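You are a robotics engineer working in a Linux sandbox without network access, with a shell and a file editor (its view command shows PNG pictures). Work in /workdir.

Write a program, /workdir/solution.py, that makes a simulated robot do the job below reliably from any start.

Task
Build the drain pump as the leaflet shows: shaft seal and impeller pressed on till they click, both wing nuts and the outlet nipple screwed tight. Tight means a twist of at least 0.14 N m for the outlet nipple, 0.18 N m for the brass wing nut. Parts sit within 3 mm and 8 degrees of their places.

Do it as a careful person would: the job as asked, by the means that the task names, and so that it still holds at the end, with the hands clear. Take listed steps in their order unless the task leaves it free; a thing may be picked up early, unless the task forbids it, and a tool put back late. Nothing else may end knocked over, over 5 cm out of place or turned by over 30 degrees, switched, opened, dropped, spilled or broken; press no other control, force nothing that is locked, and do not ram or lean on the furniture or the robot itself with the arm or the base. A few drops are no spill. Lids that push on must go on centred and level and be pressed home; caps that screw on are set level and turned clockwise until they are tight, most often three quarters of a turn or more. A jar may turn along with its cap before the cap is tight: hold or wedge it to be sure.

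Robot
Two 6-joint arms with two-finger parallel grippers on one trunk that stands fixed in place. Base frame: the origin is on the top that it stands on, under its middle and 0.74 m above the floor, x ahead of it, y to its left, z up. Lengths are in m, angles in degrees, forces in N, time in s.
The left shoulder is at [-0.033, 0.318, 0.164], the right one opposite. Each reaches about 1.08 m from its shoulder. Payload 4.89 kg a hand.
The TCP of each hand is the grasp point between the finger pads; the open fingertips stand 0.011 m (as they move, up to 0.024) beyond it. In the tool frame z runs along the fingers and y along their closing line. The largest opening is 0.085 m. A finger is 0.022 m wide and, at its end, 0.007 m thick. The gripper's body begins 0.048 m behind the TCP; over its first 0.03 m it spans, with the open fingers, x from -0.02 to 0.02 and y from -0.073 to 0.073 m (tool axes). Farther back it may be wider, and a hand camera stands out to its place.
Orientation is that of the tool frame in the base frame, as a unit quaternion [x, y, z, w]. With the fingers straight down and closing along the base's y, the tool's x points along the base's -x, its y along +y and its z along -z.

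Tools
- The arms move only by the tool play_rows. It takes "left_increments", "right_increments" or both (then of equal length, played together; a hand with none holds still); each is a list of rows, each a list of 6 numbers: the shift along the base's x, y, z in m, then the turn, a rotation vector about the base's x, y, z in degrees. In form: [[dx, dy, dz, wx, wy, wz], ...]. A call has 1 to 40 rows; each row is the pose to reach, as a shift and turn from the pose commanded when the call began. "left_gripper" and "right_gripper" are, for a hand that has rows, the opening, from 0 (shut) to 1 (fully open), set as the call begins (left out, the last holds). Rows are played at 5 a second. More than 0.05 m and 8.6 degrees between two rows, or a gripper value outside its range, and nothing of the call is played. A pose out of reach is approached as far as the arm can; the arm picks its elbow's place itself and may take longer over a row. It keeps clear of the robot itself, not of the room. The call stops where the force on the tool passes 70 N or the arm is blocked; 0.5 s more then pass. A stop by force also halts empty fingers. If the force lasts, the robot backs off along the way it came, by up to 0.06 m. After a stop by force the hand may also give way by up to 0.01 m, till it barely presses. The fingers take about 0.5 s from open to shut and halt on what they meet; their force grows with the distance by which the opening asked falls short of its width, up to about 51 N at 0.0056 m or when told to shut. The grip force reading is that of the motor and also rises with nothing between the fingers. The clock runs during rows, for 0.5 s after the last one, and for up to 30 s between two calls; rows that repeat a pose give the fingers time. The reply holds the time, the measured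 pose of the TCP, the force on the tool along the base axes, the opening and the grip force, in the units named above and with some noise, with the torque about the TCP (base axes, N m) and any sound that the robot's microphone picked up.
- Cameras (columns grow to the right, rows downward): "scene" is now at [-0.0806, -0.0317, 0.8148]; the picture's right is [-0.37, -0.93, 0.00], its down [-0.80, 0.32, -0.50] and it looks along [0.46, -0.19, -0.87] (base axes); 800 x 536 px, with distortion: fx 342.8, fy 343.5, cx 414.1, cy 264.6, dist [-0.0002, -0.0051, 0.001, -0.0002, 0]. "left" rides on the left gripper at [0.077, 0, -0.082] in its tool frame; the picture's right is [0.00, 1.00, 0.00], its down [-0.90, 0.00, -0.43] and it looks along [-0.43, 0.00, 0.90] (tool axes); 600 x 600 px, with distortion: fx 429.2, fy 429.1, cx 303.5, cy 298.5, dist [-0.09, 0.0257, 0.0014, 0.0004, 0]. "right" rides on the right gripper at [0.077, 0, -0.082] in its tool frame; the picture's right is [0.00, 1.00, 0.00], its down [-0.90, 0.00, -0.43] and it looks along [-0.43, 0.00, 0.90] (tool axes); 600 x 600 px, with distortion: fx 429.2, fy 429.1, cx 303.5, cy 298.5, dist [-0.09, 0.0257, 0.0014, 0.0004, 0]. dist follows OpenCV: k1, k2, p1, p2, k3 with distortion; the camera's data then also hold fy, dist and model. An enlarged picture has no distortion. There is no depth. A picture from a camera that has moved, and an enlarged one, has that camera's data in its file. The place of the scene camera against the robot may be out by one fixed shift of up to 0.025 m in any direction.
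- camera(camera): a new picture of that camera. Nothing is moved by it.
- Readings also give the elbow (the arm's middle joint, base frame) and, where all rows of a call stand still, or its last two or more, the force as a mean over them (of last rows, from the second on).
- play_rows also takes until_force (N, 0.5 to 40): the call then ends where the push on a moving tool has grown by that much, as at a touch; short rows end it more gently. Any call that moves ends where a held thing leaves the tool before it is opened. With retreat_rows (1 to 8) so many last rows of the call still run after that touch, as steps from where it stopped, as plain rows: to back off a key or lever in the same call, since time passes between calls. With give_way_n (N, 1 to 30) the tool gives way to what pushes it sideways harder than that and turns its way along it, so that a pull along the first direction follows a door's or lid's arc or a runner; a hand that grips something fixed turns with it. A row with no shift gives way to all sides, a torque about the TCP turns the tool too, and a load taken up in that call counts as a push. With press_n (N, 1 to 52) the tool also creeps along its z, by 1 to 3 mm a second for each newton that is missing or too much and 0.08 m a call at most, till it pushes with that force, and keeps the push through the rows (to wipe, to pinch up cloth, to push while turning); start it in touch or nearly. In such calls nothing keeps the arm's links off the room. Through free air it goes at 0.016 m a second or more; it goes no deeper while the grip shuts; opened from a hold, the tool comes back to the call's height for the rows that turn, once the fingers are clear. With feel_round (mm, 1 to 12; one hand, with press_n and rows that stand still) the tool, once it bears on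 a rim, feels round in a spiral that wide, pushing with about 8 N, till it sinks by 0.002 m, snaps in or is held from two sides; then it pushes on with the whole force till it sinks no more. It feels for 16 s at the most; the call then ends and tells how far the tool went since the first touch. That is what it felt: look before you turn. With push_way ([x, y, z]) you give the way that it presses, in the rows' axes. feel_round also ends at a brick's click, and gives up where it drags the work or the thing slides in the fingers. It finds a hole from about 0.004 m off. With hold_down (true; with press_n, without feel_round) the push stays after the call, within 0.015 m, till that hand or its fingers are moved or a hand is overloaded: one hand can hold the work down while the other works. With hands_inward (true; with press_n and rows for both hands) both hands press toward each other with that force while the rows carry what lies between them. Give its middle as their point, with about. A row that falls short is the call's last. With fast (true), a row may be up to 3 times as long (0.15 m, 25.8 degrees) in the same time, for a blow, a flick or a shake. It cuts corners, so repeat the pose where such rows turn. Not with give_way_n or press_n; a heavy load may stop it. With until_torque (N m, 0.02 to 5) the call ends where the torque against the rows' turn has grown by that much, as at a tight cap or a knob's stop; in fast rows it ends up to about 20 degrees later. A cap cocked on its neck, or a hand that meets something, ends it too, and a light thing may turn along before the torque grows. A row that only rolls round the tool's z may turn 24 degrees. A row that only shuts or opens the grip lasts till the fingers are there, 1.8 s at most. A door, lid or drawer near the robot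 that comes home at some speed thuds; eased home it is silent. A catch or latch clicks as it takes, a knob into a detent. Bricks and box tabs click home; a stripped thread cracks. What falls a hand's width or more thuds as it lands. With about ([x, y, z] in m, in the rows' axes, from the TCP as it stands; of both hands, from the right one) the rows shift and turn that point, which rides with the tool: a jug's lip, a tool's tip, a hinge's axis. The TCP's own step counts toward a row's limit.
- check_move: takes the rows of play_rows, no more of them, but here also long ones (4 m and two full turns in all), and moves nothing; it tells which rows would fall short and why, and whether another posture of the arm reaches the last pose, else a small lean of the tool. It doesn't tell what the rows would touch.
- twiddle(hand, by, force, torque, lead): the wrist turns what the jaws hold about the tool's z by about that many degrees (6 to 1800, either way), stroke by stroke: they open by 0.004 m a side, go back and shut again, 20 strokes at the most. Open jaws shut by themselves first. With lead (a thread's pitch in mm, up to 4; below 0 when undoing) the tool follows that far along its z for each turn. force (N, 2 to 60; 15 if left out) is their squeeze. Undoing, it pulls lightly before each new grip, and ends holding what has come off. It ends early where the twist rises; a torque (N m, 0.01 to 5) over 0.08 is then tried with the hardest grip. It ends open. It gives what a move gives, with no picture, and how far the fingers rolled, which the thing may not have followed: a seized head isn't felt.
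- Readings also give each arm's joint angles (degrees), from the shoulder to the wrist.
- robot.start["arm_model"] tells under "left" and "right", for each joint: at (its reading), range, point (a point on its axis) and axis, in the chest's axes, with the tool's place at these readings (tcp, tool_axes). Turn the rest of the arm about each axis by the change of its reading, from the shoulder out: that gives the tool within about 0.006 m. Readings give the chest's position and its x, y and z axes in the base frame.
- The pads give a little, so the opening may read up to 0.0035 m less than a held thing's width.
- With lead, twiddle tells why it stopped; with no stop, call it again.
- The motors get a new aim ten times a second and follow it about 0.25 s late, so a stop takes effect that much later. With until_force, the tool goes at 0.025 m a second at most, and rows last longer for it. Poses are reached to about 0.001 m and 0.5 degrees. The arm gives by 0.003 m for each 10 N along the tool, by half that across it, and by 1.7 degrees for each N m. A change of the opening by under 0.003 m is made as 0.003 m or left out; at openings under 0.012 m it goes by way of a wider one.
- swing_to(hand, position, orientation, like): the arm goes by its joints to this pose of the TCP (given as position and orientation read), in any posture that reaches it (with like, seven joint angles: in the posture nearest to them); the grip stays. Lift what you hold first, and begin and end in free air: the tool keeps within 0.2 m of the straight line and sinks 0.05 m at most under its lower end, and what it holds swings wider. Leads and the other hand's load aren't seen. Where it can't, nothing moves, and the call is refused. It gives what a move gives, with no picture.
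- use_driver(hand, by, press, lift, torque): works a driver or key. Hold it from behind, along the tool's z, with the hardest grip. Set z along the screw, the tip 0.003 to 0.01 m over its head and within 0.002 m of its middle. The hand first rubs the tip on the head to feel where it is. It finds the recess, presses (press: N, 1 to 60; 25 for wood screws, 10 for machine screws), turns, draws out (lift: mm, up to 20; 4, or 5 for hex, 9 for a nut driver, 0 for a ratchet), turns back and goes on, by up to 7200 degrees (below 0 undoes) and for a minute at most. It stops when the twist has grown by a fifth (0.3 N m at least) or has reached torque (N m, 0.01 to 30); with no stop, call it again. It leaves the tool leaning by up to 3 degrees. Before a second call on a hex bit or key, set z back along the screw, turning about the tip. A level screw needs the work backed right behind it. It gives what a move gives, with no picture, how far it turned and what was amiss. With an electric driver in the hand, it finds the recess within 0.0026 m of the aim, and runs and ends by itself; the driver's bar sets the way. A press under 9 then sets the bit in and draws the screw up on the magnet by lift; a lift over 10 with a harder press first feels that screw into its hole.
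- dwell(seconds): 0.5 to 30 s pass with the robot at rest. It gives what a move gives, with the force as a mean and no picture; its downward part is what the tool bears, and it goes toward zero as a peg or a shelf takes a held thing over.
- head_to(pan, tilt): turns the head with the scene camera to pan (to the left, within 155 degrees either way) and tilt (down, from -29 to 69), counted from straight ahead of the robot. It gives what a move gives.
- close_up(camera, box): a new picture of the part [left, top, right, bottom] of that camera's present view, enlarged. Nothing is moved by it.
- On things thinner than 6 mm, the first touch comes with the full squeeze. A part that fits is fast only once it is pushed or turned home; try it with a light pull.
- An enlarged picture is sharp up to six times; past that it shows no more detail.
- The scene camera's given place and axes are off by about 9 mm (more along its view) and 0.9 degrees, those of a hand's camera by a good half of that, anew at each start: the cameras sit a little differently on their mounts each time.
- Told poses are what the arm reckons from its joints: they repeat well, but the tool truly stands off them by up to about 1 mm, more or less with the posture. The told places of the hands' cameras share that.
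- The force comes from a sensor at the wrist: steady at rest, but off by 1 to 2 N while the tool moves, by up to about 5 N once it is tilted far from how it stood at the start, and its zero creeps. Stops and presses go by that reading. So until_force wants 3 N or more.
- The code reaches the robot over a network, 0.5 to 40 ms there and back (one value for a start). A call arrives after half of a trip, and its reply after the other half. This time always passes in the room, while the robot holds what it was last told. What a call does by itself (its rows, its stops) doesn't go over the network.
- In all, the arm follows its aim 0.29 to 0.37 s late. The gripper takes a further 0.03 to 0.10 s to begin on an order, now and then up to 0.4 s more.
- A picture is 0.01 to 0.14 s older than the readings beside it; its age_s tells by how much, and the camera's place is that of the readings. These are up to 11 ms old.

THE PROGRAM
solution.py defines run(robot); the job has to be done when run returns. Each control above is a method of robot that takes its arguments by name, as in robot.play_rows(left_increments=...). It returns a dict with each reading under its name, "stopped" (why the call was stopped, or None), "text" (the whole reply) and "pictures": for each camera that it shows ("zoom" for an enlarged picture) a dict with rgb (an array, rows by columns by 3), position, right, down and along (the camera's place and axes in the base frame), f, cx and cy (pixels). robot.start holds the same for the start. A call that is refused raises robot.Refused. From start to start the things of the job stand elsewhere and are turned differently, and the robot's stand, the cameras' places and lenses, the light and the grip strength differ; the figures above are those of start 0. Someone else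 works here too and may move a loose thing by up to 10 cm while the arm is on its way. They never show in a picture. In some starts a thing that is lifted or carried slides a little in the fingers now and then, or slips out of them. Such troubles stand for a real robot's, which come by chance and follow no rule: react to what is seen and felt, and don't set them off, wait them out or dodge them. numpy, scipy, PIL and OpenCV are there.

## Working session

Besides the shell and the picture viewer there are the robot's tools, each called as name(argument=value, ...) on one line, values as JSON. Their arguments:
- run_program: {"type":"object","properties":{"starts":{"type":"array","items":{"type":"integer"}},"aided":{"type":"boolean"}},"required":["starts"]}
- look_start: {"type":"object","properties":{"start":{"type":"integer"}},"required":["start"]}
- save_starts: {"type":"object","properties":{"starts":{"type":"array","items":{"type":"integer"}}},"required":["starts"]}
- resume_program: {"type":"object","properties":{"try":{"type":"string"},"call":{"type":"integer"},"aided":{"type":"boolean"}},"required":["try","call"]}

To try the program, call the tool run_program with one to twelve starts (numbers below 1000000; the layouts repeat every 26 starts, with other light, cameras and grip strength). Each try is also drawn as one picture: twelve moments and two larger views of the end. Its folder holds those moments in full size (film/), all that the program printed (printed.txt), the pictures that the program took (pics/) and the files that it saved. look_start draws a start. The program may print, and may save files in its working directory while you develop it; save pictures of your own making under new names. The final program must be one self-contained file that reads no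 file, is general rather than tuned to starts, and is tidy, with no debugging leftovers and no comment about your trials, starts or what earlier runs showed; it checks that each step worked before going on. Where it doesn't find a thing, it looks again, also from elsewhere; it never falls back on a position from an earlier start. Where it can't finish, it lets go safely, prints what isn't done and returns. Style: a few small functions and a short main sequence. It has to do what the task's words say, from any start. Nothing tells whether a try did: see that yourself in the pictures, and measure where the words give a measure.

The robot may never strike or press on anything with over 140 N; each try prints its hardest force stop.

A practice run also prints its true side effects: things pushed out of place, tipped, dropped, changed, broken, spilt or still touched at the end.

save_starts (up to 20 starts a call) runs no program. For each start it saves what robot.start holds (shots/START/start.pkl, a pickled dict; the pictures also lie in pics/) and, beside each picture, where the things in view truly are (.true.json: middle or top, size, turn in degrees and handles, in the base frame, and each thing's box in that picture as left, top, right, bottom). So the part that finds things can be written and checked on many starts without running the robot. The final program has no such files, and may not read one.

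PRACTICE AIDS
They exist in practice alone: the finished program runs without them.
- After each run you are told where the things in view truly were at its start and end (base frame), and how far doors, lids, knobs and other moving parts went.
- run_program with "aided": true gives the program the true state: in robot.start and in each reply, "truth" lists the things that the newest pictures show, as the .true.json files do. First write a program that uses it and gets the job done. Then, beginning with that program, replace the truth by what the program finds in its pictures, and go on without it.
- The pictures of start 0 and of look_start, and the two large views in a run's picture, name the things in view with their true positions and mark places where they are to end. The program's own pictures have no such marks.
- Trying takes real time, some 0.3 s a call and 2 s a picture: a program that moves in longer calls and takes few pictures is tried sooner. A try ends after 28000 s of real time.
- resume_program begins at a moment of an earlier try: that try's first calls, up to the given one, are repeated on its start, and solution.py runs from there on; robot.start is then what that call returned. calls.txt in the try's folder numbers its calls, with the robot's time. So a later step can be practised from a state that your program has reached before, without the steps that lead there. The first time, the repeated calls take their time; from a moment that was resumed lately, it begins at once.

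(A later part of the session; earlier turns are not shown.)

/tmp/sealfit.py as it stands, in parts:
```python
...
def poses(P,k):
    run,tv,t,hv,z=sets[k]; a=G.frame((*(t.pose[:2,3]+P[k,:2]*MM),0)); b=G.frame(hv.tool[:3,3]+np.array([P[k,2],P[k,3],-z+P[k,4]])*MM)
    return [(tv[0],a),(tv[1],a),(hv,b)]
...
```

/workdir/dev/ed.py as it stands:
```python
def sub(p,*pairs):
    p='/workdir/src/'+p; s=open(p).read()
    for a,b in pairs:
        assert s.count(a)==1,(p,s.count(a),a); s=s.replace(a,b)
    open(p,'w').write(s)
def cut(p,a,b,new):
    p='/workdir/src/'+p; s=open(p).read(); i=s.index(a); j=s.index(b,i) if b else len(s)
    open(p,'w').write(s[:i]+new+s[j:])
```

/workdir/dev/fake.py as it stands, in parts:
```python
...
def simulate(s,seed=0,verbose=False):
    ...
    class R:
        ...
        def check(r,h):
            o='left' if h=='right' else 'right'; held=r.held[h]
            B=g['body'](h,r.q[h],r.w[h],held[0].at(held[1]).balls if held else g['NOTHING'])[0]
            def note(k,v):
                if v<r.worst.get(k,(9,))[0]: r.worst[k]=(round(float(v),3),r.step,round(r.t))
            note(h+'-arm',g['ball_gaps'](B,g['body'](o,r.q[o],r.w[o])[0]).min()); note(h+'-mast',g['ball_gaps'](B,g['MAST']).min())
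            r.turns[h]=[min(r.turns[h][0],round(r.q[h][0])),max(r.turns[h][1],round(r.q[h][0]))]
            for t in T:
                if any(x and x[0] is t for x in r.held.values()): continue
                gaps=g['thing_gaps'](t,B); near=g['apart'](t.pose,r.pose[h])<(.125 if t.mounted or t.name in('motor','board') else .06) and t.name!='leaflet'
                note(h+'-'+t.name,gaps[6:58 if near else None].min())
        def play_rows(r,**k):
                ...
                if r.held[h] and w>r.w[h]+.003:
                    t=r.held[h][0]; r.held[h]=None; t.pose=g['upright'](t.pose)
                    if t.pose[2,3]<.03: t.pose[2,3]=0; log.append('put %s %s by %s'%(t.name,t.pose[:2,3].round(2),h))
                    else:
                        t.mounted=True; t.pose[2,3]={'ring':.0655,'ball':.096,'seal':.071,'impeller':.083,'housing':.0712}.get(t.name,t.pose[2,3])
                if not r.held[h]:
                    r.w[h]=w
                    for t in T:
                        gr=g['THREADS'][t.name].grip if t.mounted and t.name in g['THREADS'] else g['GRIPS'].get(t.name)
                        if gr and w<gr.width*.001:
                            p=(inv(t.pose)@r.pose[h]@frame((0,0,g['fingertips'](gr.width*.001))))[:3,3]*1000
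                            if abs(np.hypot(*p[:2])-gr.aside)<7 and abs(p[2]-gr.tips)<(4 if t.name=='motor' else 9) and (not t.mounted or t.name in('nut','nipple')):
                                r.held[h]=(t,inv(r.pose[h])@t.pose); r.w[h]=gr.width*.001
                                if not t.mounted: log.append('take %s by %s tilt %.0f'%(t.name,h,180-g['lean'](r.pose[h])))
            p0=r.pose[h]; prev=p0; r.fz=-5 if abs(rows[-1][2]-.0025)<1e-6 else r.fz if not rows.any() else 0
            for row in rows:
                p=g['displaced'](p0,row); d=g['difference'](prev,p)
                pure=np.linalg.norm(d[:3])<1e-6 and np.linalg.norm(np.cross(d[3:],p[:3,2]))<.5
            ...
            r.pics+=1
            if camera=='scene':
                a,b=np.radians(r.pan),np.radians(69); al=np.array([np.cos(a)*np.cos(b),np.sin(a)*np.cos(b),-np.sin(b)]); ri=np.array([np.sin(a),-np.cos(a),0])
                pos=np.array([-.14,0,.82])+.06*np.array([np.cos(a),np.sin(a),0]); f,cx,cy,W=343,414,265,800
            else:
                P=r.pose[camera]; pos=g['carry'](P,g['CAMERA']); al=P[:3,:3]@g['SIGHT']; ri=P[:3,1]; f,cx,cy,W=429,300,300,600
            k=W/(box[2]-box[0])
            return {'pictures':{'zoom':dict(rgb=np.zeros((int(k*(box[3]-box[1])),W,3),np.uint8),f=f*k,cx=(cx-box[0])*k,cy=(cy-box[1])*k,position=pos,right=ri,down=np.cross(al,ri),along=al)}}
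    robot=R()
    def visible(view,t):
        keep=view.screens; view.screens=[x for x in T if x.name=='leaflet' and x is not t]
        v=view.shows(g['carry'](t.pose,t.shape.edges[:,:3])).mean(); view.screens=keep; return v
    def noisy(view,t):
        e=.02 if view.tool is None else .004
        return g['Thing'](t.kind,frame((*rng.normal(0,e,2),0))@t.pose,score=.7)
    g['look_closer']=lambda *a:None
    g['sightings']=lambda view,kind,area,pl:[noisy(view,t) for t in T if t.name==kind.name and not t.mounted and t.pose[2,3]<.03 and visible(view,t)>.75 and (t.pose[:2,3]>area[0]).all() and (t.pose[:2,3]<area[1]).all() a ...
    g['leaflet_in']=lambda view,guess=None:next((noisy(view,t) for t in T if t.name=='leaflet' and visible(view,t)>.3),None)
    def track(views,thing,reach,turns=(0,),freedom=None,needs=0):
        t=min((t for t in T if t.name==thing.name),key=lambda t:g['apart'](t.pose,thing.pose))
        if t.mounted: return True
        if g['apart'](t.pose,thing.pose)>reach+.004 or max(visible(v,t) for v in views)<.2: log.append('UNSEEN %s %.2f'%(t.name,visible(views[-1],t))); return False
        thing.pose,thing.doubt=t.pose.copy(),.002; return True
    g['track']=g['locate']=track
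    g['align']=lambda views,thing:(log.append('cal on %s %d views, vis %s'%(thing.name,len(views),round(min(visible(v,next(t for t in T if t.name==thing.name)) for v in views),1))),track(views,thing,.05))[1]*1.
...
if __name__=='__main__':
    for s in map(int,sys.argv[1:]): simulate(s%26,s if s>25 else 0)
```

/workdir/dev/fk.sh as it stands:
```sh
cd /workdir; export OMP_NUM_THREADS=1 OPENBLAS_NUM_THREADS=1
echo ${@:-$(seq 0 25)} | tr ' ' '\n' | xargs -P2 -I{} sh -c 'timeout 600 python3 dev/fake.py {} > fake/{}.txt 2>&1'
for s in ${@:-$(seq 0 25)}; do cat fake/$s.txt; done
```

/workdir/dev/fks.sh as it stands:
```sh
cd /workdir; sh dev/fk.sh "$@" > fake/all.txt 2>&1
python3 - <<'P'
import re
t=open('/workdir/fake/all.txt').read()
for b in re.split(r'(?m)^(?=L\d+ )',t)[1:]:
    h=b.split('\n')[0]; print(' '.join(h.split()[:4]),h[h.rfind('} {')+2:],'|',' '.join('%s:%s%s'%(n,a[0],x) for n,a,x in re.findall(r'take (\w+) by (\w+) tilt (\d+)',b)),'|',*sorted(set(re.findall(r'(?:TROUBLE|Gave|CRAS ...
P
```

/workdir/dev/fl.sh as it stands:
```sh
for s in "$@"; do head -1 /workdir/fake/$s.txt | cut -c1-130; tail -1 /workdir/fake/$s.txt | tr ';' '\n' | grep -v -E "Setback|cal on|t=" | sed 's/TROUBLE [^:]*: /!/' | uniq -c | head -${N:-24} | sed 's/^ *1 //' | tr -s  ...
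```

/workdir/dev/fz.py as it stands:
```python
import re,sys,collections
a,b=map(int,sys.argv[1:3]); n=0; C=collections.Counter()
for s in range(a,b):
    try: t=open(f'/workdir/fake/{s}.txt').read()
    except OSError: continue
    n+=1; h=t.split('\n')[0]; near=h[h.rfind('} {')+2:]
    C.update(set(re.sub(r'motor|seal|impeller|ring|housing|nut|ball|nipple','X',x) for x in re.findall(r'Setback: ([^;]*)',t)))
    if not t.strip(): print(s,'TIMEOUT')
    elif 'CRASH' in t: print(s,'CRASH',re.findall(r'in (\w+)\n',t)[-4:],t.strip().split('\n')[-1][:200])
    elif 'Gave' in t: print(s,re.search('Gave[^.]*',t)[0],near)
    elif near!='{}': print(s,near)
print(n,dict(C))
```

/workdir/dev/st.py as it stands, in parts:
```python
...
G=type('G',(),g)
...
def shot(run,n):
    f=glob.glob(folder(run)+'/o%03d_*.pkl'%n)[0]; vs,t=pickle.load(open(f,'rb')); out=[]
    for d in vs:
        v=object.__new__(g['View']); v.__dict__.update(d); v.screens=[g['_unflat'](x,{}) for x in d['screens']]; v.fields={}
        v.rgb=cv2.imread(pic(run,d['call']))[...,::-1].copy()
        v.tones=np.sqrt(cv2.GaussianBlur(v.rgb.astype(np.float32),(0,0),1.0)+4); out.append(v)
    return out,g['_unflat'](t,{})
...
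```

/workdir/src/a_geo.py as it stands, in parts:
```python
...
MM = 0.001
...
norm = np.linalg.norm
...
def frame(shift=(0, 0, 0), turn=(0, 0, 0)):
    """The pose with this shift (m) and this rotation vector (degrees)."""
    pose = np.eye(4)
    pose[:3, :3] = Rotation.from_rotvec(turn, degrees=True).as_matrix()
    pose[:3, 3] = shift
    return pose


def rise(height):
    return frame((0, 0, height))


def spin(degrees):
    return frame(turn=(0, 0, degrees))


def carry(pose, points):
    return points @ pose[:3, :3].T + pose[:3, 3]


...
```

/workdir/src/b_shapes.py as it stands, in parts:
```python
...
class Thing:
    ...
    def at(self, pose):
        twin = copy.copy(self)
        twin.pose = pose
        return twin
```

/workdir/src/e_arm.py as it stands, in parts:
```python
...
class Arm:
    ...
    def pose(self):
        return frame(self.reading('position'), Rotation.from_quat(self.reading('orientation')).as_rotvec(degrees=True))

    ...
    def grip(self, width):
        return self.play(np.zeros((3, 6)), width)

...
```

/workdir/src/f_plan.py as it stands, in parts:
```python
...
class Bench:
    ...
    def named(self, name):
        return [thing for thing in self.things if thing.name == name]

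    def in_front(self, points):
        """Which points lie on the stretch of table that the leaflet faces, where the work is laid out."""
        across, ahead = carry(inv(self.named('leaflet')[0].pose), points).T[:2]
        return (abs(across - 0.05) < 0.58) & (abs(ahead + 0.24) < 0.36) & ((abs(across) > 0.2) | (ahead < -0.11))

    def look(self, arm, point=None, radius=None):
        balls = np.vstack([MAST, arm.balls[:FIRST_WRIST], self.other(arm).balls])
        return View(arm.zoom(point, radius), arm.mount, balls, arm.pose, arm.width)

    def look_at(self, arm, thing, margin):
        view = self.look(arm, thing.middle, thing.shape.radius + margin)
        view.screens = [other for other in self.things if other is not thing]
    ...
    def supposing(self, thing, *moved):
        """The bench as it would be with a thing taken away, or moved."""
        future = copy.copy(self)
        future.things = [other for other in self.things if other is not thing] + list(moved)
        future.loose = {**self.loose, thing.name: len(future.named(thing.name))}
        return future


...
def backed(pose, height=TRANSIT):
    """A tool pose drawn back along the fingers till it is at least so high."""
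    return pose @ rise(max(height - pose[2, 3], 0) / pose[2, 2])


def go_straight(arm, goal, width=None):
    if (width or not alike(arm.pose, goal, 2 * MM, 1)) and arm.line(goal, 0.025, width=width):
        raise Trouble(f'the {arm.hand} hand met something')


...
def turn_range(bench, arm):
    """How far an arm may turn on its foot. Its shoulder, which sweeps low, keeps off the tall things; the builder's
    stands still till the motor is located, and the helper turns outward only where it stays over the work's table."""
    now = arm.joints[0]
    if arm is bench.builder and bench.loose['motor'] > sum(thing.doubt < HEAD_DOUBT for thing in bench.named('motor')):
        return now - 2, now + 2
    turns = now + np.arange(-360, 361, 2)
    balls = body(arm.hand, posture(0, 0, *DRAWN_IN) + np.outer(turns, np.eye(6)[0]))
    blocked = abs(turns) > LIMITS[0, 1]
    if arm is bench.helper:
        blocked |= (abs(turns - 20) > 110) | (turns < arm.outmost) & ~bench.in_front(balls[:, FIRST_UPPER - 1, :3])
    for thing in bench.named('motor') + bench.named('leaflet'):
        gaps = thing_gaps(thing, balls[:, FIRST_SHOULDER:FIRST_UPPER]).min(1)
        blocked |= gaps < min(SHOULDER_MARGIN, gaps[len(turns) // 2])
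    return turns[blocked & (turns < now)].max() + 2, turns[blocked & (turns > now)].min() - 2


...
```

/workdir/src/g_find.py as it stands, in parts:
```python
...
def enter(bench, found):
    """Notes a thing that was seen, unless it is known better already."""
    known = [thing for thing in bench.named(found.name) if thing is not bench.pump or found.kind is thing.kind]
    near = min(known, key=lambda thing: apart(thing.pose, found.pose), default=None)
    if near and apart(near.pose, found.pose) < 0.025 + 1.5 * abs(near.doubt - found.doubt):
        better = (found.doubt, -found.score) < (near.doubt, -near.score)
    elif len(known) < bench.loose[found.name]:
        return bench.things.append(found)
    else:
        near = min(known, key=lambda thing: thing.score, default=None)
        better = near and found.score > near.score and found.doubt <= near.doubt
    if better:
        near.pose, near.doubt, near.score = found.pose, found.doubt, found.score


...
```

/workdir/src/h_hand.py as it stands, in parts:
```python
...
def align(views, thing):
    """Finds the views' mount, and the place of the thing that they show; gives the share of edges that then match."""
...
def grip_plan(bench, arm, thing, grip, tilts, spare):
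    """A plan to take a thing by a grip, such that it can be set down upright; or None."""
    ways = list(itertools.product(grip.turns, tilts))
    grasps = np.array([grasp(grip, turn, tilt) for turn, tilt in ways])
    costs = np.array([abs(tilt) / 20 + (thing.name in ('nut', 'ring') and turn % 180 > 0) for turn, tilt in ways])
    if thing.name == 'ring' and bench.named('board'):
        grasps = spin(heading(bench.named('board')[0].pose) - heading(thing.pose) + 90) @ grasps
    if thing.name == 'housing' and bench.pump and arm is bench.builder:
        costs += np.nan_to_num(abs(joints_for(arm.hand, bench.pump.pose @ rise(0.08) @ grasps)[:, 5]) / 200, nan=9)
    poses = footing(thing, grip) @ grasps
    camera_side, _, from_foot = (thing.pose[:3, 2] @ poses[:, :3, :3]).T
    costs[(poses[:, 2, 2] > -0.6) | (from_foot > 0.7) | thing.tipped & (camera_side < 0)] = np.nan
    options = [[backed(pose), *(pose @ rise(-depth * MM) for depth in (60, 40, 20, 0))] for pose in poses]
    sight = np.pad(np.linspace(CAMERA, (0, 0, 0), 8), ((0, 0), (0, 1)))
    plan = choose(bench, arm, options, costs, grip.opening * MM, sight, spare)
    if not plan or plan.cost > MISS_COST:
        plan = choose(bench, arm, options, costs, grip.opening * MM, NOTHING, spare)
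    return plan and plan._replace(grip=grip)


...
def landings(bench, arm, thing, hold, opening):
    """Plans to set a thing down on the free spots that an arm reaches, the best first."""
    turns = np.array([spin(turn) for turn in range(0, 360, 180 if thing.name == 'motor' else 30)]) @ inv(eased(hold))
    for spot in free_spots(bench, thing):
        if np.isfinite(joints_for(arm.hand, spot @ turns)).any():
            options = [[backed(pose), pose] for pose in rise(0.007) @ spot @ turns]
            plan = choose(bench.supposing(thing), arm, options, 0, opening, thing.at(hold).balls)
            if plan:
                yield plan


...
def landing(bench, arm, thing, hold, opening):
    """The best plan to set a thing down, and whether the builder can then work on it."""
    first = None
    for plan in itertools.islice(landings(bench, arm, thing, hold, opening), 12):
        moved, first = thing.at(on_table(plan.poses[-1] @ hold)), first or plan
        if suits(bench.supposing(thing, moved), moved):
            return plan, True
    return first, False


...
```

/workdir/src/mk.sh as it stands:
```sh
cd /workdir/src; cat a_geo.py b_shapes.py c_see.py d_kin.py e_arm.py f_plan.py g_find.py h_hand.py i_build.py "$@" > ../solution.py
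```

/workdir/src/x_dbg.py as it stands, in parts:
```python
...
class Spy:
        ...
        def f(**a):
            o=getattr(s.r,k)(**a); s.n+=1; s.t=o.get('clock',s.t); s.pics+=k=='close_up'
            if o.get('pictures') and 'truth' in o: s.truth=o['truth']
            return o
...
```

```bash
cd /workdir && cat > dev/t6.py <<'E'
import sys; sys.path.insert(0,'/workdir/dev')
import fake,numpy as np
from fake import *
np.set_printoptions(precision=3,suppress=True,linewidth=170)
seed=int(sys.argv[1])
_lib=fake.lib
class Stop(BaseException): pass
def lib(*m):
    g=_lib(*m); n=[0]
    def landing(bench,arm,thing,hold,opening,f=g['landing']):
        o=f(bench,arm,thing,hold,opening)
        if thing.name=='nut':
            print('landing',arm.hand,'held' if arm.held else 'plan',thing.pose[:2,3],o[0] and (o[0].poses[-1]@hold)[:2,3],o[1],bench.margin)
            n[0]+=1
            if n[0]>7:
                for p in g['itertools'].islice(g['landings'](bench,arm,thing,hold,opening),40):
                    m=thing.at(g['on_table'](p.poses[-1]@hold)); print(m.pose[:2,3],round(g['heading'](m.pose)),g['suits'](bench.supposing(thing,m),m),end=';')
                print([(t.name,t.pose[:2,3],t.doubt) for t in bench.things])
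                raise Stop
        return o
    g['landing']=landing
    return g
fake.lib=lib
try: simulate(seed%26,seed)
except Stop: pass
E
export OMP_NUM_THREADS=1; python dev/t6.py 212 > /tmp/a & python dev/t6.py 346 > /tmp/b; wait; cat /tmp/a /tmp/b
```

```text
landing right plan [0.037 0.289] [0.11 0.15] True 0.03
landing right held [0.035 0.274] [0.05 0.21] False 0.03
landing right plan [0.05  0.216] [0.11 0.15] True 0.03
landing right held [0.057 0.214] [0.05 0.21] False 0.03
landing right plan [0.05 0.21] [0.05 0.21] False 0.03
landing right held [0.057 0.202] [0.05 0.21] False 0.03
landing right plan [0.05 0.21] [0.05 0.21] False 0.03
landing right held [0.057 0.202] [0.05 0.21] False 0.03
[0.05 0.21] -49 False;[0.08 0.18] -49 False;[0.08 0.21] -49 False;[0.11 0.18] -79 False;[0.05 0.18] -49 False;[0.02 0.21] -19 False;[0.11 0.15] -79 False;[0.02 0.18] -19 False;[-0.01  0.18] -19 False;[0.14 0.15] -109 False;[-0.01  0.21] -19 False;[0.08 0.15] -79 False;[0.11 0.21] -79 False;[0.14 0.18] -109 False;[0.17 0.15] -109 True;[0.05 0.15] -49 False;[0.11 0.12] -79 True;[0.17 0.18] -49 False;[0.2  0.15] 11 True;[0.02 0.15] -19 False;[-0.01  0.15] -19 False;[0.14 0.12] -19 True;[0.08 0.12] -49 True;[0.05 0.24] -49 False;[0.02 0.24] -49 False;[0.08 0.24] -49 False;[0.14 0.21] -109 False;[-0.04 -0.15] 11 True;[0.17 0.12] 41 True;[ 0.17 -0.15] -19 True;[ 0.11 -0.12] -19 True;[ 0.14 -0.09] -49 True;[ 0.08 -0.12] -19 True;[-0.04 -0.18] 41 False;[ 0.08 -0.15] 11 False;[ 0.11 -0.15] 11 True;[ 0.17 -0.18] 11 False;[-0.01 -0.15] 11 True;[0.11 0.24] -79 False;[ 0.14 -0.15] -19 False;[('leaflet', array([-0.177,  0.073]), 0.012), ('motor', array([0.216, 0.003]), 0.002), ('nipple', array([0.173, 0.24 ]), 0.002), ('ball', array([ 0.139, -0.119]), 0.002), ('motor', array([0.216, 0.003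]), 0.002)]
landing left plan [ 0.356 -0.533] [ 0.35 -0.51] False 0.03
landing left held [ 0.351 -0.521] [ 0.35 -0.51] False 0.03
landing left plan [ 0.35 -0.51] [ 0.35 -0.51] False 0.03
landing left held [ 0.342 -0.504] [ 0.35 -0.51] False 0.03
landing left plan [ 0.35 -0.51] [ 0.35 -0.51] False 0.03
landing left held [ 0.342 -0.504] [ 0.35 -0.51] False 0.03
landing left plan [ 0.35 -0.51] [ 0.35 -0.51] False 0.03
landing left held [ 0.342 -0.504] [ 0.35 -0.51] False 0.03
[ 0.35 -0.51] 141 False;[ 0.35 -0.48] 141 False;[ 0.38 -0.51] 141 False;[ 0.38 -0.48] 141 False;[ 0.35 -0.45] 141 False;[ 0.38 -0.45] 141 False;[ 0.35 -0.42] 141 False;[ 0.38 -0.42] 141 False;[ 0.35 -0.39] 141 False;[ 0.38 -0.39] 141 False;[ 0.35 -0.36] 141 False;[ 0.38 -0.36] 141 False;[ 0.41 -0.45] 141 False;[ 0.35 -0.33] 141 False;[ 0.38 -0.33] 171 False;[ 0.35 -0.3 ] 171 False;[ 0.38 -0.3 ] 171 False;[ 0.41 -0.3 ] -159 False;[ 0.44 -0.3 ] -159 False;[ 0.35 -0.27] 171 False;[ 0.38 -0.27] -159 False;[ 0.41 -0.27] -129 False;[ 0.38 -0.24] -129 True;[ 0.35 -0.54] 81 False;[ 0.41 -0.33] 171 False;[ 0.47 -0.3 ] -159 False;[ 0.32 -0.3 ] 141 False;[ 0.44 -0.27] -159 False;[ 0.41 -0.24] -129 True;[ 0.38 -0.21] -129 True;[ 0.32 -0.27] 171 False;[ 0.32 -0.51] 81 False;[ 0.35 -0.24] -159 True;[ 0.41 -0.42] 141 False;[ 0.35 -0.18] -129 True;[ 0.32 -0.54] 81 False;[ 0.35 -0.21] -99 True;[ 0.32 -0.33] 141 False;[0.23 0.09] -159 True;[0.23 0.12] -159 True;[('leaflet', array([ 0.471, -0.087]), 0.012), ('board', array([ 0.207, -0.065]), 0.002), ('nipple', array([ 0.471, -0.394]), 0.002), ('nut', array([ 0.332, -0.612]), 0.012), ('ball', array([ 0.283, -0.208]), 0.002), ('motor', array([ 0.161, -0.181]), 0.002), ('motor', array([ 0.166, -0.181]), 0.012)]
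```

```bash
cd /workdir && python - <<'E'
s=open('dev/fake.py').read()
s=s.replace("note(h+'-mast',g['ball_gaps'](B,g['MAST']).min())","note(h+'-mast',g['ball_gaps'](B,g['MAST']).min())\n            if verbose and g['ball_gaps'](B,g['MAST']).min()<.004: print('MAST',g['ball_gaps'](B,g['MAST']).argmin(),g['ball_gaps'](B,g['MAST']).min().round(3),r.pose[h][:3,3].round(3),[f.name for f in traceback.extract_stack()][-9:-2])")
s=s.replace("g['GRIPS'].get(t.name)\n","r.grip[1] if r.grip[0]==t.name else None\n")
s=s.replace("    robot=R()\n","""    robot=R(); robot.grip=('',None)
    def close_on(arm,thing,grip,f=g['close_on']):
        robot.grip=(thing.name,grip)
        try: f(arm,thing,grip)
        finally: robot.grip=('',None)
    g['close_on']=close_on
""")
s=s.replace("def noisy(view,t):","def noisy(view,t,kind=None):").replace("g['Thing'](t.kind,frame((*rng","g['Thing'](kind or t.kind,frame((*rng").replace("[noisy(view,t) for t in T if t.name==kind.name","[noisy(view,t,kind) for t in T if t.name==kind.name")
s=s.replace("simulate(s%26,s if s>25 else 0)","simulate(s%26,s if s>25 else 0,'V' in __import__('os').environ)")
open('dev/fake.py','w').write(s)
E
export OMP_NUM_THREADS=1; V=1 python dev/fake.py 141 | grep MAST > /tmp/a &  V=1 python dev/fake.py 279 | grep MAST > /tmp/b; wait; cat /tmp/a; echo; cat /tmp/b; cat > /tmp/to.py <<'E'
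import faulthandler,sys; faulthandler.dump_traceback_later(100,exit=True)
sys.path.insert(0,'/workdir/dev'); import fake; fake.simulate(182%26,182)
E
python /tmp/to.py 2>&1 | tail -22
```

```text
MAST 54 0.002 [ 0.145 -0.021  0.055] ['make_handy', 'relocate', 'set_down', 'release', 'line', 'shift', 'play']
MAST 54 -0.002 [ 0.141 -0.025  0.063] ['make_handy', 'relocate', 'set_down', 'release', 'line', 'shift', 'play']
MAST 54 -0.002 [ 0.141 -0.025  0.063] ['make_handy', 'relocate', 'set_down', 'release', 'line', 'shift', 'play']
MAST 54 -0.003 [ 0.13  -0.033  0.083] ['look_over', 'go', 'travel', 'go_straight', 'line', 'shift', 'play']

MAST 135 0.003 [0.091 0.057 0.131] ['hover', 'go', 'travel', 'go_straight', 'line', 'shift', 'play']
MAST 127 0.003 [0.091 0.057 0.177] ['hover', 'go', 'travel', 'go_straight', 'line', 'shift', 'play']
  File "f_plan", line 53 in offsets
  File "f_plan", line 58 in thing_gaps
  File "f_plan", line 93 in leeway
  File "f_plan", line 124 in clearance
  File "f_plan", line 134 in room
  File "f_plan", line 150 in <lambda>
  File "f_plan", line 112 in shortest
  File "f_plan", line 150 in route
  File "f_plan", line 194 in travel
  File "g_find", line 134 in go
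  File "g_find", line 144 in look_from
  File "g_find", line 150 in visit
  File "g_find", line 169 in survey
  File "h_hand", line 423 in make_handy
  File "h_hand", line 440 in fetch
  File "i_build", line 169 in lay_ball
  File "/workdir/dev/fake.py", line 125 in wrapped
  File "i_build", line 361 in attempt
  File "/workdir/dev/fake.py", line 129 in attempt
  File "i_build", line 392 in run
  File "/workdir/dev/fake.py", line 132 in simulate
  File "/tmp/to.py", line 2 in <module>
```

```bash
cd /workdir && grep -n "in_front" src/*.py | cut -c1-150 && python - <<'E'
import sys; sys.path.insert(0,'dev')
from ed import *
sub('f_plan.py',("""        return (abs(across - 0.05) < 0.58) & (abs(ahead + 0.24) < 0.36) & ((abs(across) > 0.2) | (ahead < -0.11))
""","""        return (abs(across - 0.05) < 0.58) & (abs(ahead + 0.24) < 0.36) & ((abs(across) > 0.2) | (ahead < -0.11))

    def worth_searching(self, points):
        \"\"\"Which points lie where the work is laid out, or clear of the leaflet and near where a thing was lost.\"\"\"
        to_hint, to_leaflet = (norm(points[..., :2] - place[:2], axis=-1)
                               for place in (self.hint, self.named('leaflet')[0].middle))
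        return self.in_front(points) | (to_hint < 0.18) & (to_leaflet > 0.23)
"""),
("""def go_straight(""","""def way_down(pose):
    \"\"\"Tool poses on the way in along the fingers, from transit height to a pose.\"\"\"
    return [backed(pose), *(pose @ rise(-depth * MM) for depth in (120, 90, 60, 40, 20, 0))]


def go_straight("""))
s=open('src/g_find.py').read().replace('bench.in_front(','bench.worth_searching('); open('src/g_find.py','w').write(s)
sub('g_find.py',("[thing for thing in bench.named(found.name) if thing is not bench.pump or found.kind is thing.kind]","bench.named(found.name)"))
sub('h_hand.py',("[[backed(pose), *(pose @ rise(-depth * MM) for depth in (60, 40, 20, 0))] for pose in poses]","[way_down(pose) for pose in poses]"),
("options = [[backed(pose), pose] for pose in rise(0.007) @ spot @ turns]","options = [way_down(pose) for pose in rise(0.007) @ spot @ turns]"),
("landings(bench, arm, thing, hold, opening), 12)","landings(bench, arm, thing, hold, opening), 50)"))
E
grep -n "def middle" -A4 src/b_shapes.py; sh dev/fks.sh | cut -c1-200
```

```text
src/f_plan.py:27:    def in_front(self, points):
src/f_plan.py:214:        blocked |= (abs(turns - 20) > 110) | (turns < arm.outmost) & ~bench.in_front(balls[:, FIRST_UPPER - 1, :3])
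src/g_find.py:32:    return bench.in_front(spot[:3]) and not inside and not mistaken(bench, thing)
src/g_find.py:38:    shown = view.shows(GROUND) & (norm(GROUND - eye, axis=1) < 1.45 * eye[2]) & bench.in_front(GROUND)
src/g_find.py:87:        if vacant and bench.in_front(place) and view.shows(place[None])[0]:
src/g_find.py:167:            open_ground = bench.in_front(GROUND) & (cdist(GROUND[:, :2], FEET).min(1) > 0.09)
208:    def middle(self):
209-        return carry(self.pose, UP * self.shape.edges[:, 2].mean())
210-
211-    @property
212-    def balls(self):
L0 t=575 h=[0.03/0.11/0.19] cpu=24 {} | seal:r12 impeller:r35 | 
L1 t=562 h=[0.04/0.05/0.1] cpu=22 {} | impeller:r24 nipple:r12 | 
L2 t=724 h=[0.02/0.04/0.13] cpu=26 {'left-arm': (0.018, 'stand_motor', 80)} | seal:r24 impeller:r12 nut:r12 ball:r35 nipple:r35 | 
L3 t=651 h=[0.04/0.14/0.22] cpu=41 {} | motor:r0 seal:r12 impeller:r12 | 
L4 t=676 h=[0.02/0.06/0.16] cpu=22 {} | impeller:r12 ring:r12 housing:r12 nut:r24 nipple:l12 | 
L5 t=634 h=[0.04/0.11/0.16] cpu=23 {} | motor:r0 seal:r12 impeller:r24 ring:r12 | 
L6 t=520 h=[0.03/0.09/0.15] cpu=17 {} | impeller:r12 | 
L7 t=504 h=[0.04/0.1/0.16] cpu=12 {} |  | 
L8 t=773 h=[0.07/0.14/0.18] cpu=28 {} | motor:l0 seal:r35 | 
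L9 t=531 h=[0.03/0.08/0.15] cpu=15 {} | ball:r12 | 
L10 t=720 h=[0.03/0.07/0.13] cpu=23 {} | ring:r24 housing:l12 nut:r35 nut:r35 ball:r12 nipple:r12 | 
L11 t=701 h=[0.03/0.05/0.13] cpu=29 {} | motor:l0 seal:r35 impeller:r12 ring:l0 nut:r35 ball:r35 | 
L12 t=591 h=[0.04/0.05/0.11] cpu=18 {} | motor:l0 ball:r24 | 
L13 t=639 h=[0.03/0.07/0.13] cpu=19 {} | nut:l0 ball:l0 nipple:r35 | 
L14 t=564 h=[0.03/0.04/0.1] cpu=14 {} | impeller:r12 ball:r24 | 
L15 t=637 h=[0.04/0.04/0.08] cpu=19 {} | seal:r35 impeller:l0 nut:r12 nipple:r24 | 
L16 t=615 h=[0.03/0.05/0.18] cpu=19 {} | seal:r12 impeller:l12 nut:r12 | 
L17 t=635 h=[0.04/0.16/0.29] cpu=26 {} | motor:l0 impeller:r24 | 
L18 t=609 h=[0.04/0.13/0.21] cpu=24 {} | motor:r12 impeller:r12 | 
L19 t=673 h=[0.03/0.13/0.22] cpu=28 {} | motor:l0 impeller:r24 nut:r12 ball:r24 | 
L20 t=563 h=[0.03/0.06/0.18] cpu=15 {} | impeller:r12 nut:r24 | 
L21 t=659 h=[0.03/0.11/0.18] cpu=27 {} | motor:l0 seal:r12 impeller:r24 | 
L22 t=576 h=[0.04/0.08/0.17] cpu=15 {} | seal:r12 impeller:r24 | 
L23 t=563 h=[0.03/0.06/0.13] cpu=18 {} | seal:r12 impeller:r35 | 
L24 t=540 h=[0.03/0.05/0.11] cpu=16 {} | seal:r24 nut:r12 | 
L25 t=632 h=[0.04/0.09/0.17] cpu=21 {} | motor:l12 seal:r12 impeller:r35 ball:r12 | 
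```

```bash
cd /workdir && rm -f fake/[0-9][0-9][0-9].txt fake/[3-9][0-9].txt; sh dev/fk.sh 141 142 182 199 212 217 253 271 294 305 343 346 357 361 $(seq 364 467) > /dev/null 2>&1; python dev/fz.py 30 468
```

```text
Still running in the background as job /tmp/bash_jobs.1000/6522f9a41ad8 (pid 7524).
```

```bash
cd /workdir && cat runs/056_start108/printed.txt; wc -l runs/056_start108/calls.txt; grep -v -E "play_rows$|close_up$" runs/056_start108/calls.txt | head; ls runs/056_start108/film
```

```text
Setback: the nut did not catch its thread.
The pump is built.
674 runs/056_start108/calls.txt
3 4.5 s head_to
00_0s.png
01_55s.png
02_94s.png
03_128s.png
04_186s.png
05_257s.png
06_359s.png
07_496s.png
08_683s.png
09_798s.png
10_936s.png
11_1071s.png
```

View /workdir/runs/056_start108/film.png

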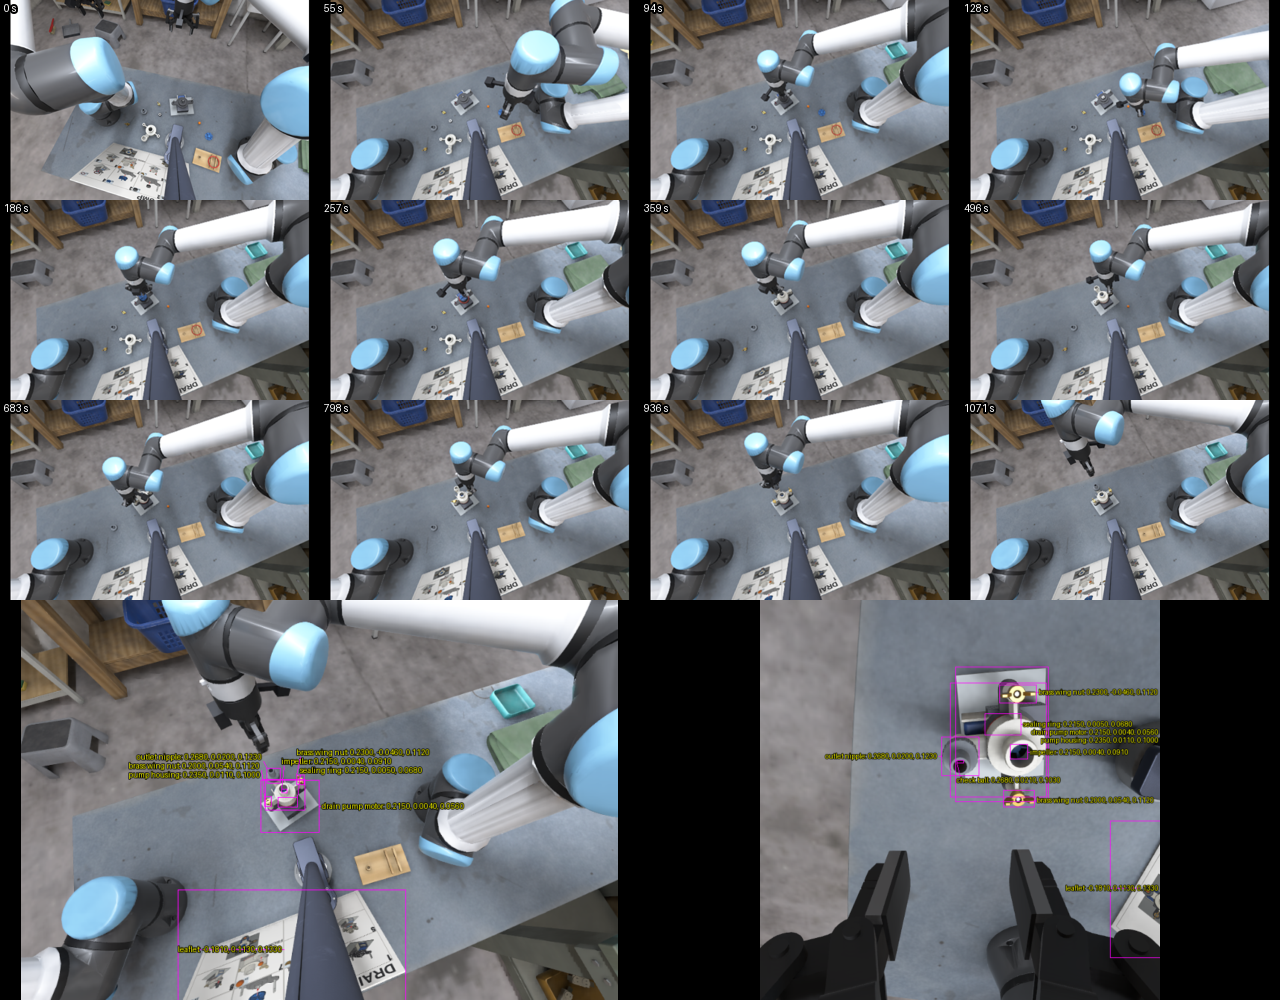

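```bash
cd /workdir && python dev/fz.py 30 468; for s in $(python dev/fz.py 30 468 | grep Gave | cut -d' ' -f1); do echo "== $s $(head -1 fake/$s.txt | grep -o 'motor [^r]*')" $(tr ';' '\n' < fake/$s.txt | grep -E "DROP|MOVE|put motor" | head -8| tr '\n' ';' | cut -c1-300); done
```

```text
182 Gave up: found no impeller {}
346 Gave up: neither hand can move the nut {}
374 Gave up: the left camera could not be set right {}
375 {'right-motor': (0.003, "lay_on_shaft('seal',)", 121)}
401 {'left-nut': (0.001, "start_thread('nipple',)", 756)}
404 Gave up: the left camera could not be set right {}
411 {'left-housing': (-0.008, 'lay_ball', 598)}
425 Gave up: neither hand can move the ball {}
429 Gave up: the fingers missed the nut {}
465 CRASH ['reach_deeper', 'shift', 'play', 'play_rows'] AssertionError: ('unreachable', 'right', 'lay_ring', array([ 48., -10., 149., 139.,  90., 173.]), array([ 0.1460551 , -0.11855316,  0.04445955]))
118 {'the X was not where it had been seen.': 84, 'the X slipped from the fingers.': 70, 'found no X.': 2, 'neither hand can move the X.': 2, 'there is no room for the fingers round the X.': 4, 'the left camera could not be set right.': 2, 'the fingers missed the X.': 1}
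== 182 motor [0.347, -0.405]  MOVE ball [ 0.29 -0.07]; MOVE housing [ 0.59 -0.33]; DROP impeller [ 0.33 -0.11]; MOVE ball [ 0.34 -0.15]; MOVE nipple [ 0.21 -0.32]; MOVE nipple [ 0.12 -0.28]; MOVE housing [ 0.68 -0.33]; MOVE nipple [ 0.15 -0.35];
== 346 motor [0.173, -0.295]  DROP motor [ 0.16 -0.18];
== 374 motor [0.197, 0.079]  MOVE seal [ 0.27 -0.09];
== 404 motor [0.379, -0.487]  DROP nut [ 0.31 -0.44];
== 425 motor [0.327, -0.36]  MOVE nipple [ 0.49 -0.34]; DROP ball [ 0.38 -0.32];
== 429 motor [0.225, -0.172]  MOVE nut [ 0.07 -0.21]; MOVE ball [ 0.12 -0.33]; MOVE nut [ 0. -0.16]; MOVE ball [ 0.09 -0.25];
```

```bash
cd /workdir && for s in 374 404 411 429; do head -1 fake/$s.txt | cut -c1-130; tail -1 fake/$s.txt | tr ';' '\n' | grep -v -E "Setback|t=" | sed 's/TROUBLE [^:]*: /!/' | uniq -c | head -30 | sed 's/^ *1 //' | tr -s ' ' | tr '\n' ';' | cut -c1-1100; echo; done; python - <<'E'
import sys; sys.path.insert(0,'dev')
from st import *
print([ (t['name'],t['centre'],t.get('turn',t.get('yaw'))) for t in L[0] if 'leaf' in t['name']])
E
```

```text
L374 t=183 h=[0.04/0.05/0.09] cpu=35 motor [0.197, 0.079] r=0.52 turns {'left': [-37, 0], 'right': [32, 98]} {}
 MOVE seal [ 0.27 -0.09]; cal on motor 4 views, vis 1.0; UNSEEN seal 0.41; !the seal was not where it had been seen; UNSEEN ball 0.06; UNSEEN nut 0.00; take ring by right tilt 24; put ring [ 0.17 -0.15] by right; 12 !the left camera could not be set right; Gave up: the left camera could not be set right. Not done: put the housing on; start the first wing nut; run t;

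L404 t=335 h=[0.04/0.04/0.1] cpu=22 motor [0.379, -0.487] r=0.33 turns {'left': [15, 37], 'right': [-75, 60]} {}
 cal on motor 4 views, vis 1.0; take impeller by right tilt 12; put impeller [ 0.29 -0.21] by right; DROP nut [ 0.31 -0.44]; !the nut slipped from the fingers; 12 !the left camera could not be set right; Gave up: the left camera could not be set right. Not done: start the second wing nut; run the second wing nut ;

L411 t=730 h=[0.03/0.11/0.18] cpu=28 motor [0.246, -0.392] r=0.19 turns {'left': [34, 90], 'right': [-65, 157]} {'left-housing': (
 MOVE housing [ 0.67 -0.43]; cal on motor 4 views, vis 1.0; take motor by left tilt 0; put motor [ 0.35 -0.3 ] by left; cal on motor 4 views, vis 1.0; take seal by right tilt 12; put seal [0.26 0.03] by right; take impeller by right tilt 24; put impeller [0.23 0.03] by right; UNSEEN housing 0.75; !the housing was not where it had been seen; DROP housing [ 0.45 -0.36]; !the housing slipped from the fingers; DROP ball [ 0.28 -0.29]; !the ball slipped from the fingers; take ball by left tilt 35; put ball [ 0.44 -0.45] by left; The pump is built.;

L429 t=434 h=[0.04/0.09/0.11] cpu=19 motor [0.225, -0.172] r=0.30 turns {'left': [15, 129], 'right': [-74, 105]} {}
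 cal on motor 4 views, vis 1.0; UNSEEN impeller 0.00; MOVE nut [ 0.07 -0.21]; MOVE ball [ 0.12 -0.33]; MOVE nut [ 0. -0.16]; MOVE ball [ 0.09 -0.25]; cal on motor 4 views, vis 1.0; UNSEEN ball 1.00; !the fingers missed the nut; UNSEEN ball 1.00; !the fingers missed the nut; UNSEEN ball 1.00; !the fingers missed the nut; UNSEEN ball 1.00; !the fingers missed the nut; UNSEEN ball 1.00; !the fingers missed the nut; UNSEEN ball 1.00; !the fingers missed the nut; UNSEEN ball 1.00; !the fingers missed the nut; UNSEEN ball 1.00; !the fingers missed the nut; UNSEEN ball 1.00; !the fingers missed the nut; UNSEEN ball 1.00; !the fingers missed the nut; UNSEEN ball 1.00; !the fingers missed the nut; UNSEEN ball 1.00;

[('leaflet', [0.411, -0.038, 0.133], -43.0)]
```

```bash
cd /workdir && cat > dev/t7.py <<'E'
import sys; sys.path.insert(0,'/workdir/dev')
import fake,numpy as np
from fake import *
np.set_printoptions(precision=3,suppress=True,linewidth=170)
seed=int(sys.argv[1])
_lib=fake.lib
class Stop(BaseException): pass
def lib(*m):
    g=_lib(*m); n=[0]
    def calibrate(bench,arm,f=g['calibrate']):
        if arm.hand=='left':
            print(seed,'joints',arm.joints,bench.builder.joints,g['turn_range'](bench,arm),g['turn_range'](bench,bench.builder),[round(p[1][0]) for p in g['waiting_places'](bench,bench.builder)])
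            for t in bench.things: print('  ',t.name,t.pose[:2,3],t.doubt,len(list(g['viewpoints'](bench,arm,t))),end=';')
            print()
            raise Stop
        return f(bench,arm)
    g['calibrate']=calibrate
    return g
fake.lib=lib
try: simulate(seed%26,seed*(seed>25))
except Stop: pass
E
export OMP_NUM_THREADS=1; for s in 374 10 404 4; do python dev/t7.py $s; done
```

```text
374 joints [-15.002 -24.252  97.878  73.626  90.     -0.002] [ 57.088   7.861 109.562 117.423  90.    -29.912] (np.float64(-89.00151326847686), np.float64(14.998486731523144)) (np.float64(-166.91215161340492), np.float64(167.08784838659508)) [57, -150, -135, -120, -105, -90, -75, -60, -45, -30, -15, 0, 15, 30, 45, 57, 60, 75, 90, 105, 120, 135, 150]
   leaflet [-0.122  0.071] 0.012 0;   motor [0.197 0.079] 0.002 1;   ball [ 0.105 -0.037] 0.002 0;   nipple [0.074 0.125] 0.012 1;   nut [0.039 0.285] 0.012 0;   housing [0.19 0.3 ] 0.012 2;   nut [0.091 0.015] 0.012 0;
10 joints [  0.001 -24.24   97.866  73.627  90.      0.001] [ 57.09    7.861 109.562 117.423  90.    -29.91 ] (np.float64(-89.99883123450965), np.float64(34.00116876549035)) (np.float64(-166.90954836333657), np.float64(167.09045163666343)) [57, -150, -135, -120, -105, -90, -75, -60, -45, -30, -15, 0, 15, 30, 45, 57, 60, 75, 90, 105, 120, 135, 150]
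   leaflet [-0.168  0.074] 0.012 0;   motor [0.197 0.079] 0.002 4;   ball [ 0.105 -0.037] 0.002 1;   nipple [0.073 0.132] 0.012 2;   nut [0.095 0.022] 0.012 1;   nut [0.042 0.283] 0.012 0;   housing [0.185 0.296] 0.012 4;
404 joints [ 15.006 -24.247  97.875  73.628  90.      0.006] [-39.37  -34.62  138.324 103.704  90.     91.63 ] (np.float64(-28.993889821108837), np.float64(129.00611017889116)) (np.float64(-167.3703916231339), np.float64(166.6296083768661)) [-39, -150, -135, -120, -105, -90, -75, -60, -45, -39, -30, -15, 0, 15, 30, 45, 60, 75, 90, 105, 120, 135, 150]
   leaflet [ 0.487 -0.159] 0.012 4;   nipple [ 0.549 -0.541] 0.012 1;   motor [ 0.379 -0.487] 0.002 2;   ball [ 0.132 -0.269] 0.012 4;   nut [ 0.302 -0.445] 0.012 4;
4 joints [ -0.009 -24.243  97.868  73.625  90.     -0.009] [ 48.702   1.769 112.745 114.514  90.     -0.298] (np.float64(-88.00932454877758), np.float64(37.990675451222415)) (np.float64(-167.29773219488862), np.float64(166.70226780511138)) [49, -150, -135, -120, -105, -90, -75, -60, -45, -30, -15, 0, 15, 30, 45, 49, 60, 75, 90, 105, 120, 135, 150]
   leaflet [-0.175  0.081] 0.012 0;   motor [0.216 0.003] 0.002 3;   nipple [0.126 0.213] 0.002 3;
```

```bash
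cd /workdir && cat > dev/t8.py <<'E'
import sys; sys.path.insert(0,'/workdir/dev')
from st import *
import os
rng=np.random.default_rng(0)
for f in sorted(glob.glob('/workdir/runs/055*/o*_cal.pkl')):
    run=f.split('/')[-2]; n=int(os.path.basename(f)[1:4]); vs,t=shot(run,n); m0=vs[0].mount.copy()
    def tip(m):
        cam=G.frame(m[:3],m[3:]); return G.carry(cam,np.array([0,0.02,0.15]))
    out=[]
    for pair in ((0,1),(1,2),(2,-1),(0,)):
        m=np.zeros(6); V=[vs[i] for i in pair]
        for v in V: v.mount=m
        tr=t.at(G.frame((*rng.normal(0,.006,2),0))@t.pose@G.spin(rng.normal(0,1)))
        s=G.align(V,tr); out.append('%.2f %s'%(s,np.round((tip(m)-tip(m0))*1000,1)))
    print(run,t.name,len(vs),np.round(m0*[1e3,1e3,1e3,1,1,1],1),*out,sep=' | ')
E
python dev/t8.py
```

```text
055_start86 | motor | 4 | [-2.5  2.8 -3.4 -0.3 -0.3  0.2] | 0.95 [-0.2 -0.2 -0.1] | 0.94 [-0.  -0.1 -0. ] | 0.90 [-0.2  0.1 -0. ] | 0.94 [ 3.  -1.2 -0.7]
055_start86 | motor | 4 | [-1.6 -2.8 -6.1 -0.   0.3  0.5] | 0.95 [-0.   0.1  0.2] | 0.92 [-0.2  0.1  0.1] | 0.89 [-0.2  0.  -0.1] | 0.95 [1.6 4.3 1.9]
055_start87 | motor | 4 | [ 3.9 -0.9  5.8  0.2 -0.1 -0.5] | 0.94 [0.2 0.  0.1] | 0.95 [ 0.1 -0.   0. ] | 0.95 [ 0.1 -0.1 -0.1] | 0.93 [-4.2 -0.9 -0.7]
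055_start89 | motor | 4 | [-2.   5.2  3.3  0.2  0.1 -0. ] | 0.93 [0.  0.  0.1] | 0.91 [ 0.1  0.1 -0.1] | 0.93 [-0.  -0.1 -0.1] | 0.95 [ 1.6 -5.2 -2.5]
055_start89 | motor | 4 | [  1.8  -2.7 -11.8  -0.3   0.6  -0.1] | 0.89 [-0.1 -0.1  0.2] | 0.88 [ 0.4 -0.1  0. ] | 0.91 [ 0.1 -0.3 -0.2] | 0.93 [-2.8  5.2  2.6]
055_start90 | motor | 4 | [ 0.7  0.5 10.1 -0.3  0.2 -0.4] | 0.89 [-0.2  0.3  0.1] | 0.87 [-0.   0.   0.1] | 0.88 [0.3 0.  0.1] | 0.90 [-1.2 -3.9 -2.2]
055_start90 | motor | 4 | [-2.7 -3.2 -8.7 -0.1 -0.   0.3] | 0.91 [-0.  -0.3 -0.3] | 0.90 [-0.1 -0.1  0.1] | 0.89 [-0.2 -0.1  0.2] | 0.93 [3.  5.4 2.2]
055_start91 | motor | 4 | [-3.3 -2.1 -0.7  0.4  0.   0.7] | 0.90 [-0.8 -0.4  0.1] | 0.90 [-0.2  0.3  0.1] | 0.94 [-0.   0.2 -0. ] | 0.94 [4.1 2.5 1.3]
055_start91 | motor | 4 | [ 3.5  0.9 -3.9 -0.1  0.4 -0.3] | 0.85 [-0.1 -0.5 -0.1] | 0.87 [-0.   0.2  0. ] | 0.89 [ 0.1  0.2 -0.3] | 0.87 [-4.5  0.6  0.4]
055_start92 | motor | 4 | [ 1.3 -2.2  9.4 -0.2 -0.1  0.3] | 0.91 [ 0.1 -0.3 -0.2] | 0.91 [ 0.1 -0.1  0. ] | 0.93 [-0.2  0.   0.2] | 0.94 [-1.2 -1.2 -0.7]
055_start93 | motor | 4 | [ 0.9  7.2 -5.9 -0.5  0.  -0.2] | 0.92 [ 0.1 -0.1 -0.1] | 0.90 [-0.3 -0.1  0.1] | 0.88 [-0.1  0.2  0.2] | 0.90 [-1.6 -5.  -2.6]
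055_start93 | motor | 4 | [ 2.2 -2.6  7.3 -0.2 -0.2  0.7] | 0.90 [-0.3 -0.1 -0.1] | 0.89 [-0.3 -0.1 -0.1] | 0.90 [-0.1 -0.3 -0. ] | 0.96 [-1.2 -0.2 -0.3]
055_start94 | motor | 4 | [ 3.3  1.1 -5.2 -0.5 -0.1 -0. ] | 0.93 [-0.1 -0.2 -0.2] | 0.93 [-0.1  0.   0. ] | 0.92 [ 0.2 -0.   0.1] | 0.93 [-3.   0.3 -0.1]
055_start94 | board | 4 | [-0.8  5.3  6.9  0.1  0.1 -0.1] | 0.78 [ 0.1 -0.1 -0.2] | 0.72 [-0.1 -1.4 -0.7] | 0.66 [-2.4 -0.8 -0.4] | 0.77 [ 0.9 -6.4 -3.3]
055_start95 | motor | 4 | [ 2.4  5.3 -3.1  0.2  0.2  0.5] | 0.89 [-0.1 -0.4 -0.2] | 0.87 [-0.1 -0.4  0.1] | 0.90 [-0.5 -0.2  0.2] | 0.93 [-2.2 -3.  -1.7]
055_start95 | motor | 4 | [ 4.2 -3.6 -3.1  0.5  0.1 -0.2] | 0.90 [0.  0.1 0.2] | 0.91 [0.2 0.2 0.1] | 0.88 [ 0.1 -0.1 -0.1] | 0.90 [-4.3  4.5  2. ]
055_start96 | motor | 4 | [ 3.8 -0.4 -1.2 -0.1  0.5  0.7] | 0.91 [ 0.1 -0.3 -0.2] | 0.88 [-0.1 -0.  -0. ] | 0.89 [-0.2  0.1  0. ] | 0.93 [-4.   0.7  0.3]
055_start97 | motor | 4 | [ 2.5  1.1 -3.2  0.3  0.2  0.2] | 0.88 [ 0.2  0.1 -0. ] | 0.87 [-0.   0.1  0.1] | 0.88 [-0.1  0.  -0. ] | 0.92 [-2.6  0.6 -0. ]
055_start97 | motor | 4 | [ -2.5  -2.3 -10.1   0.2   0.2   0.1] | 0.93 [ 0.1 -0.4 -0.3] | 0.93 [ 0.1 -0.3 -0.2] | 0.93 [-0.3  0.   0.2] | 0.96 [2.3 5.4 2.2]
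055_start98 | motor | 4 | [ 2.4 -7.3  8.3 -0.1 -0.1 -0.5] | 0.92 [ 0.2  0.1 -0. ] | 0.93 [ 0.1  0.1 -0. ] | 0.94 [ 0.2 -0.2 -0.2] | 0.96 [-2.6  3.5  1.3]
```

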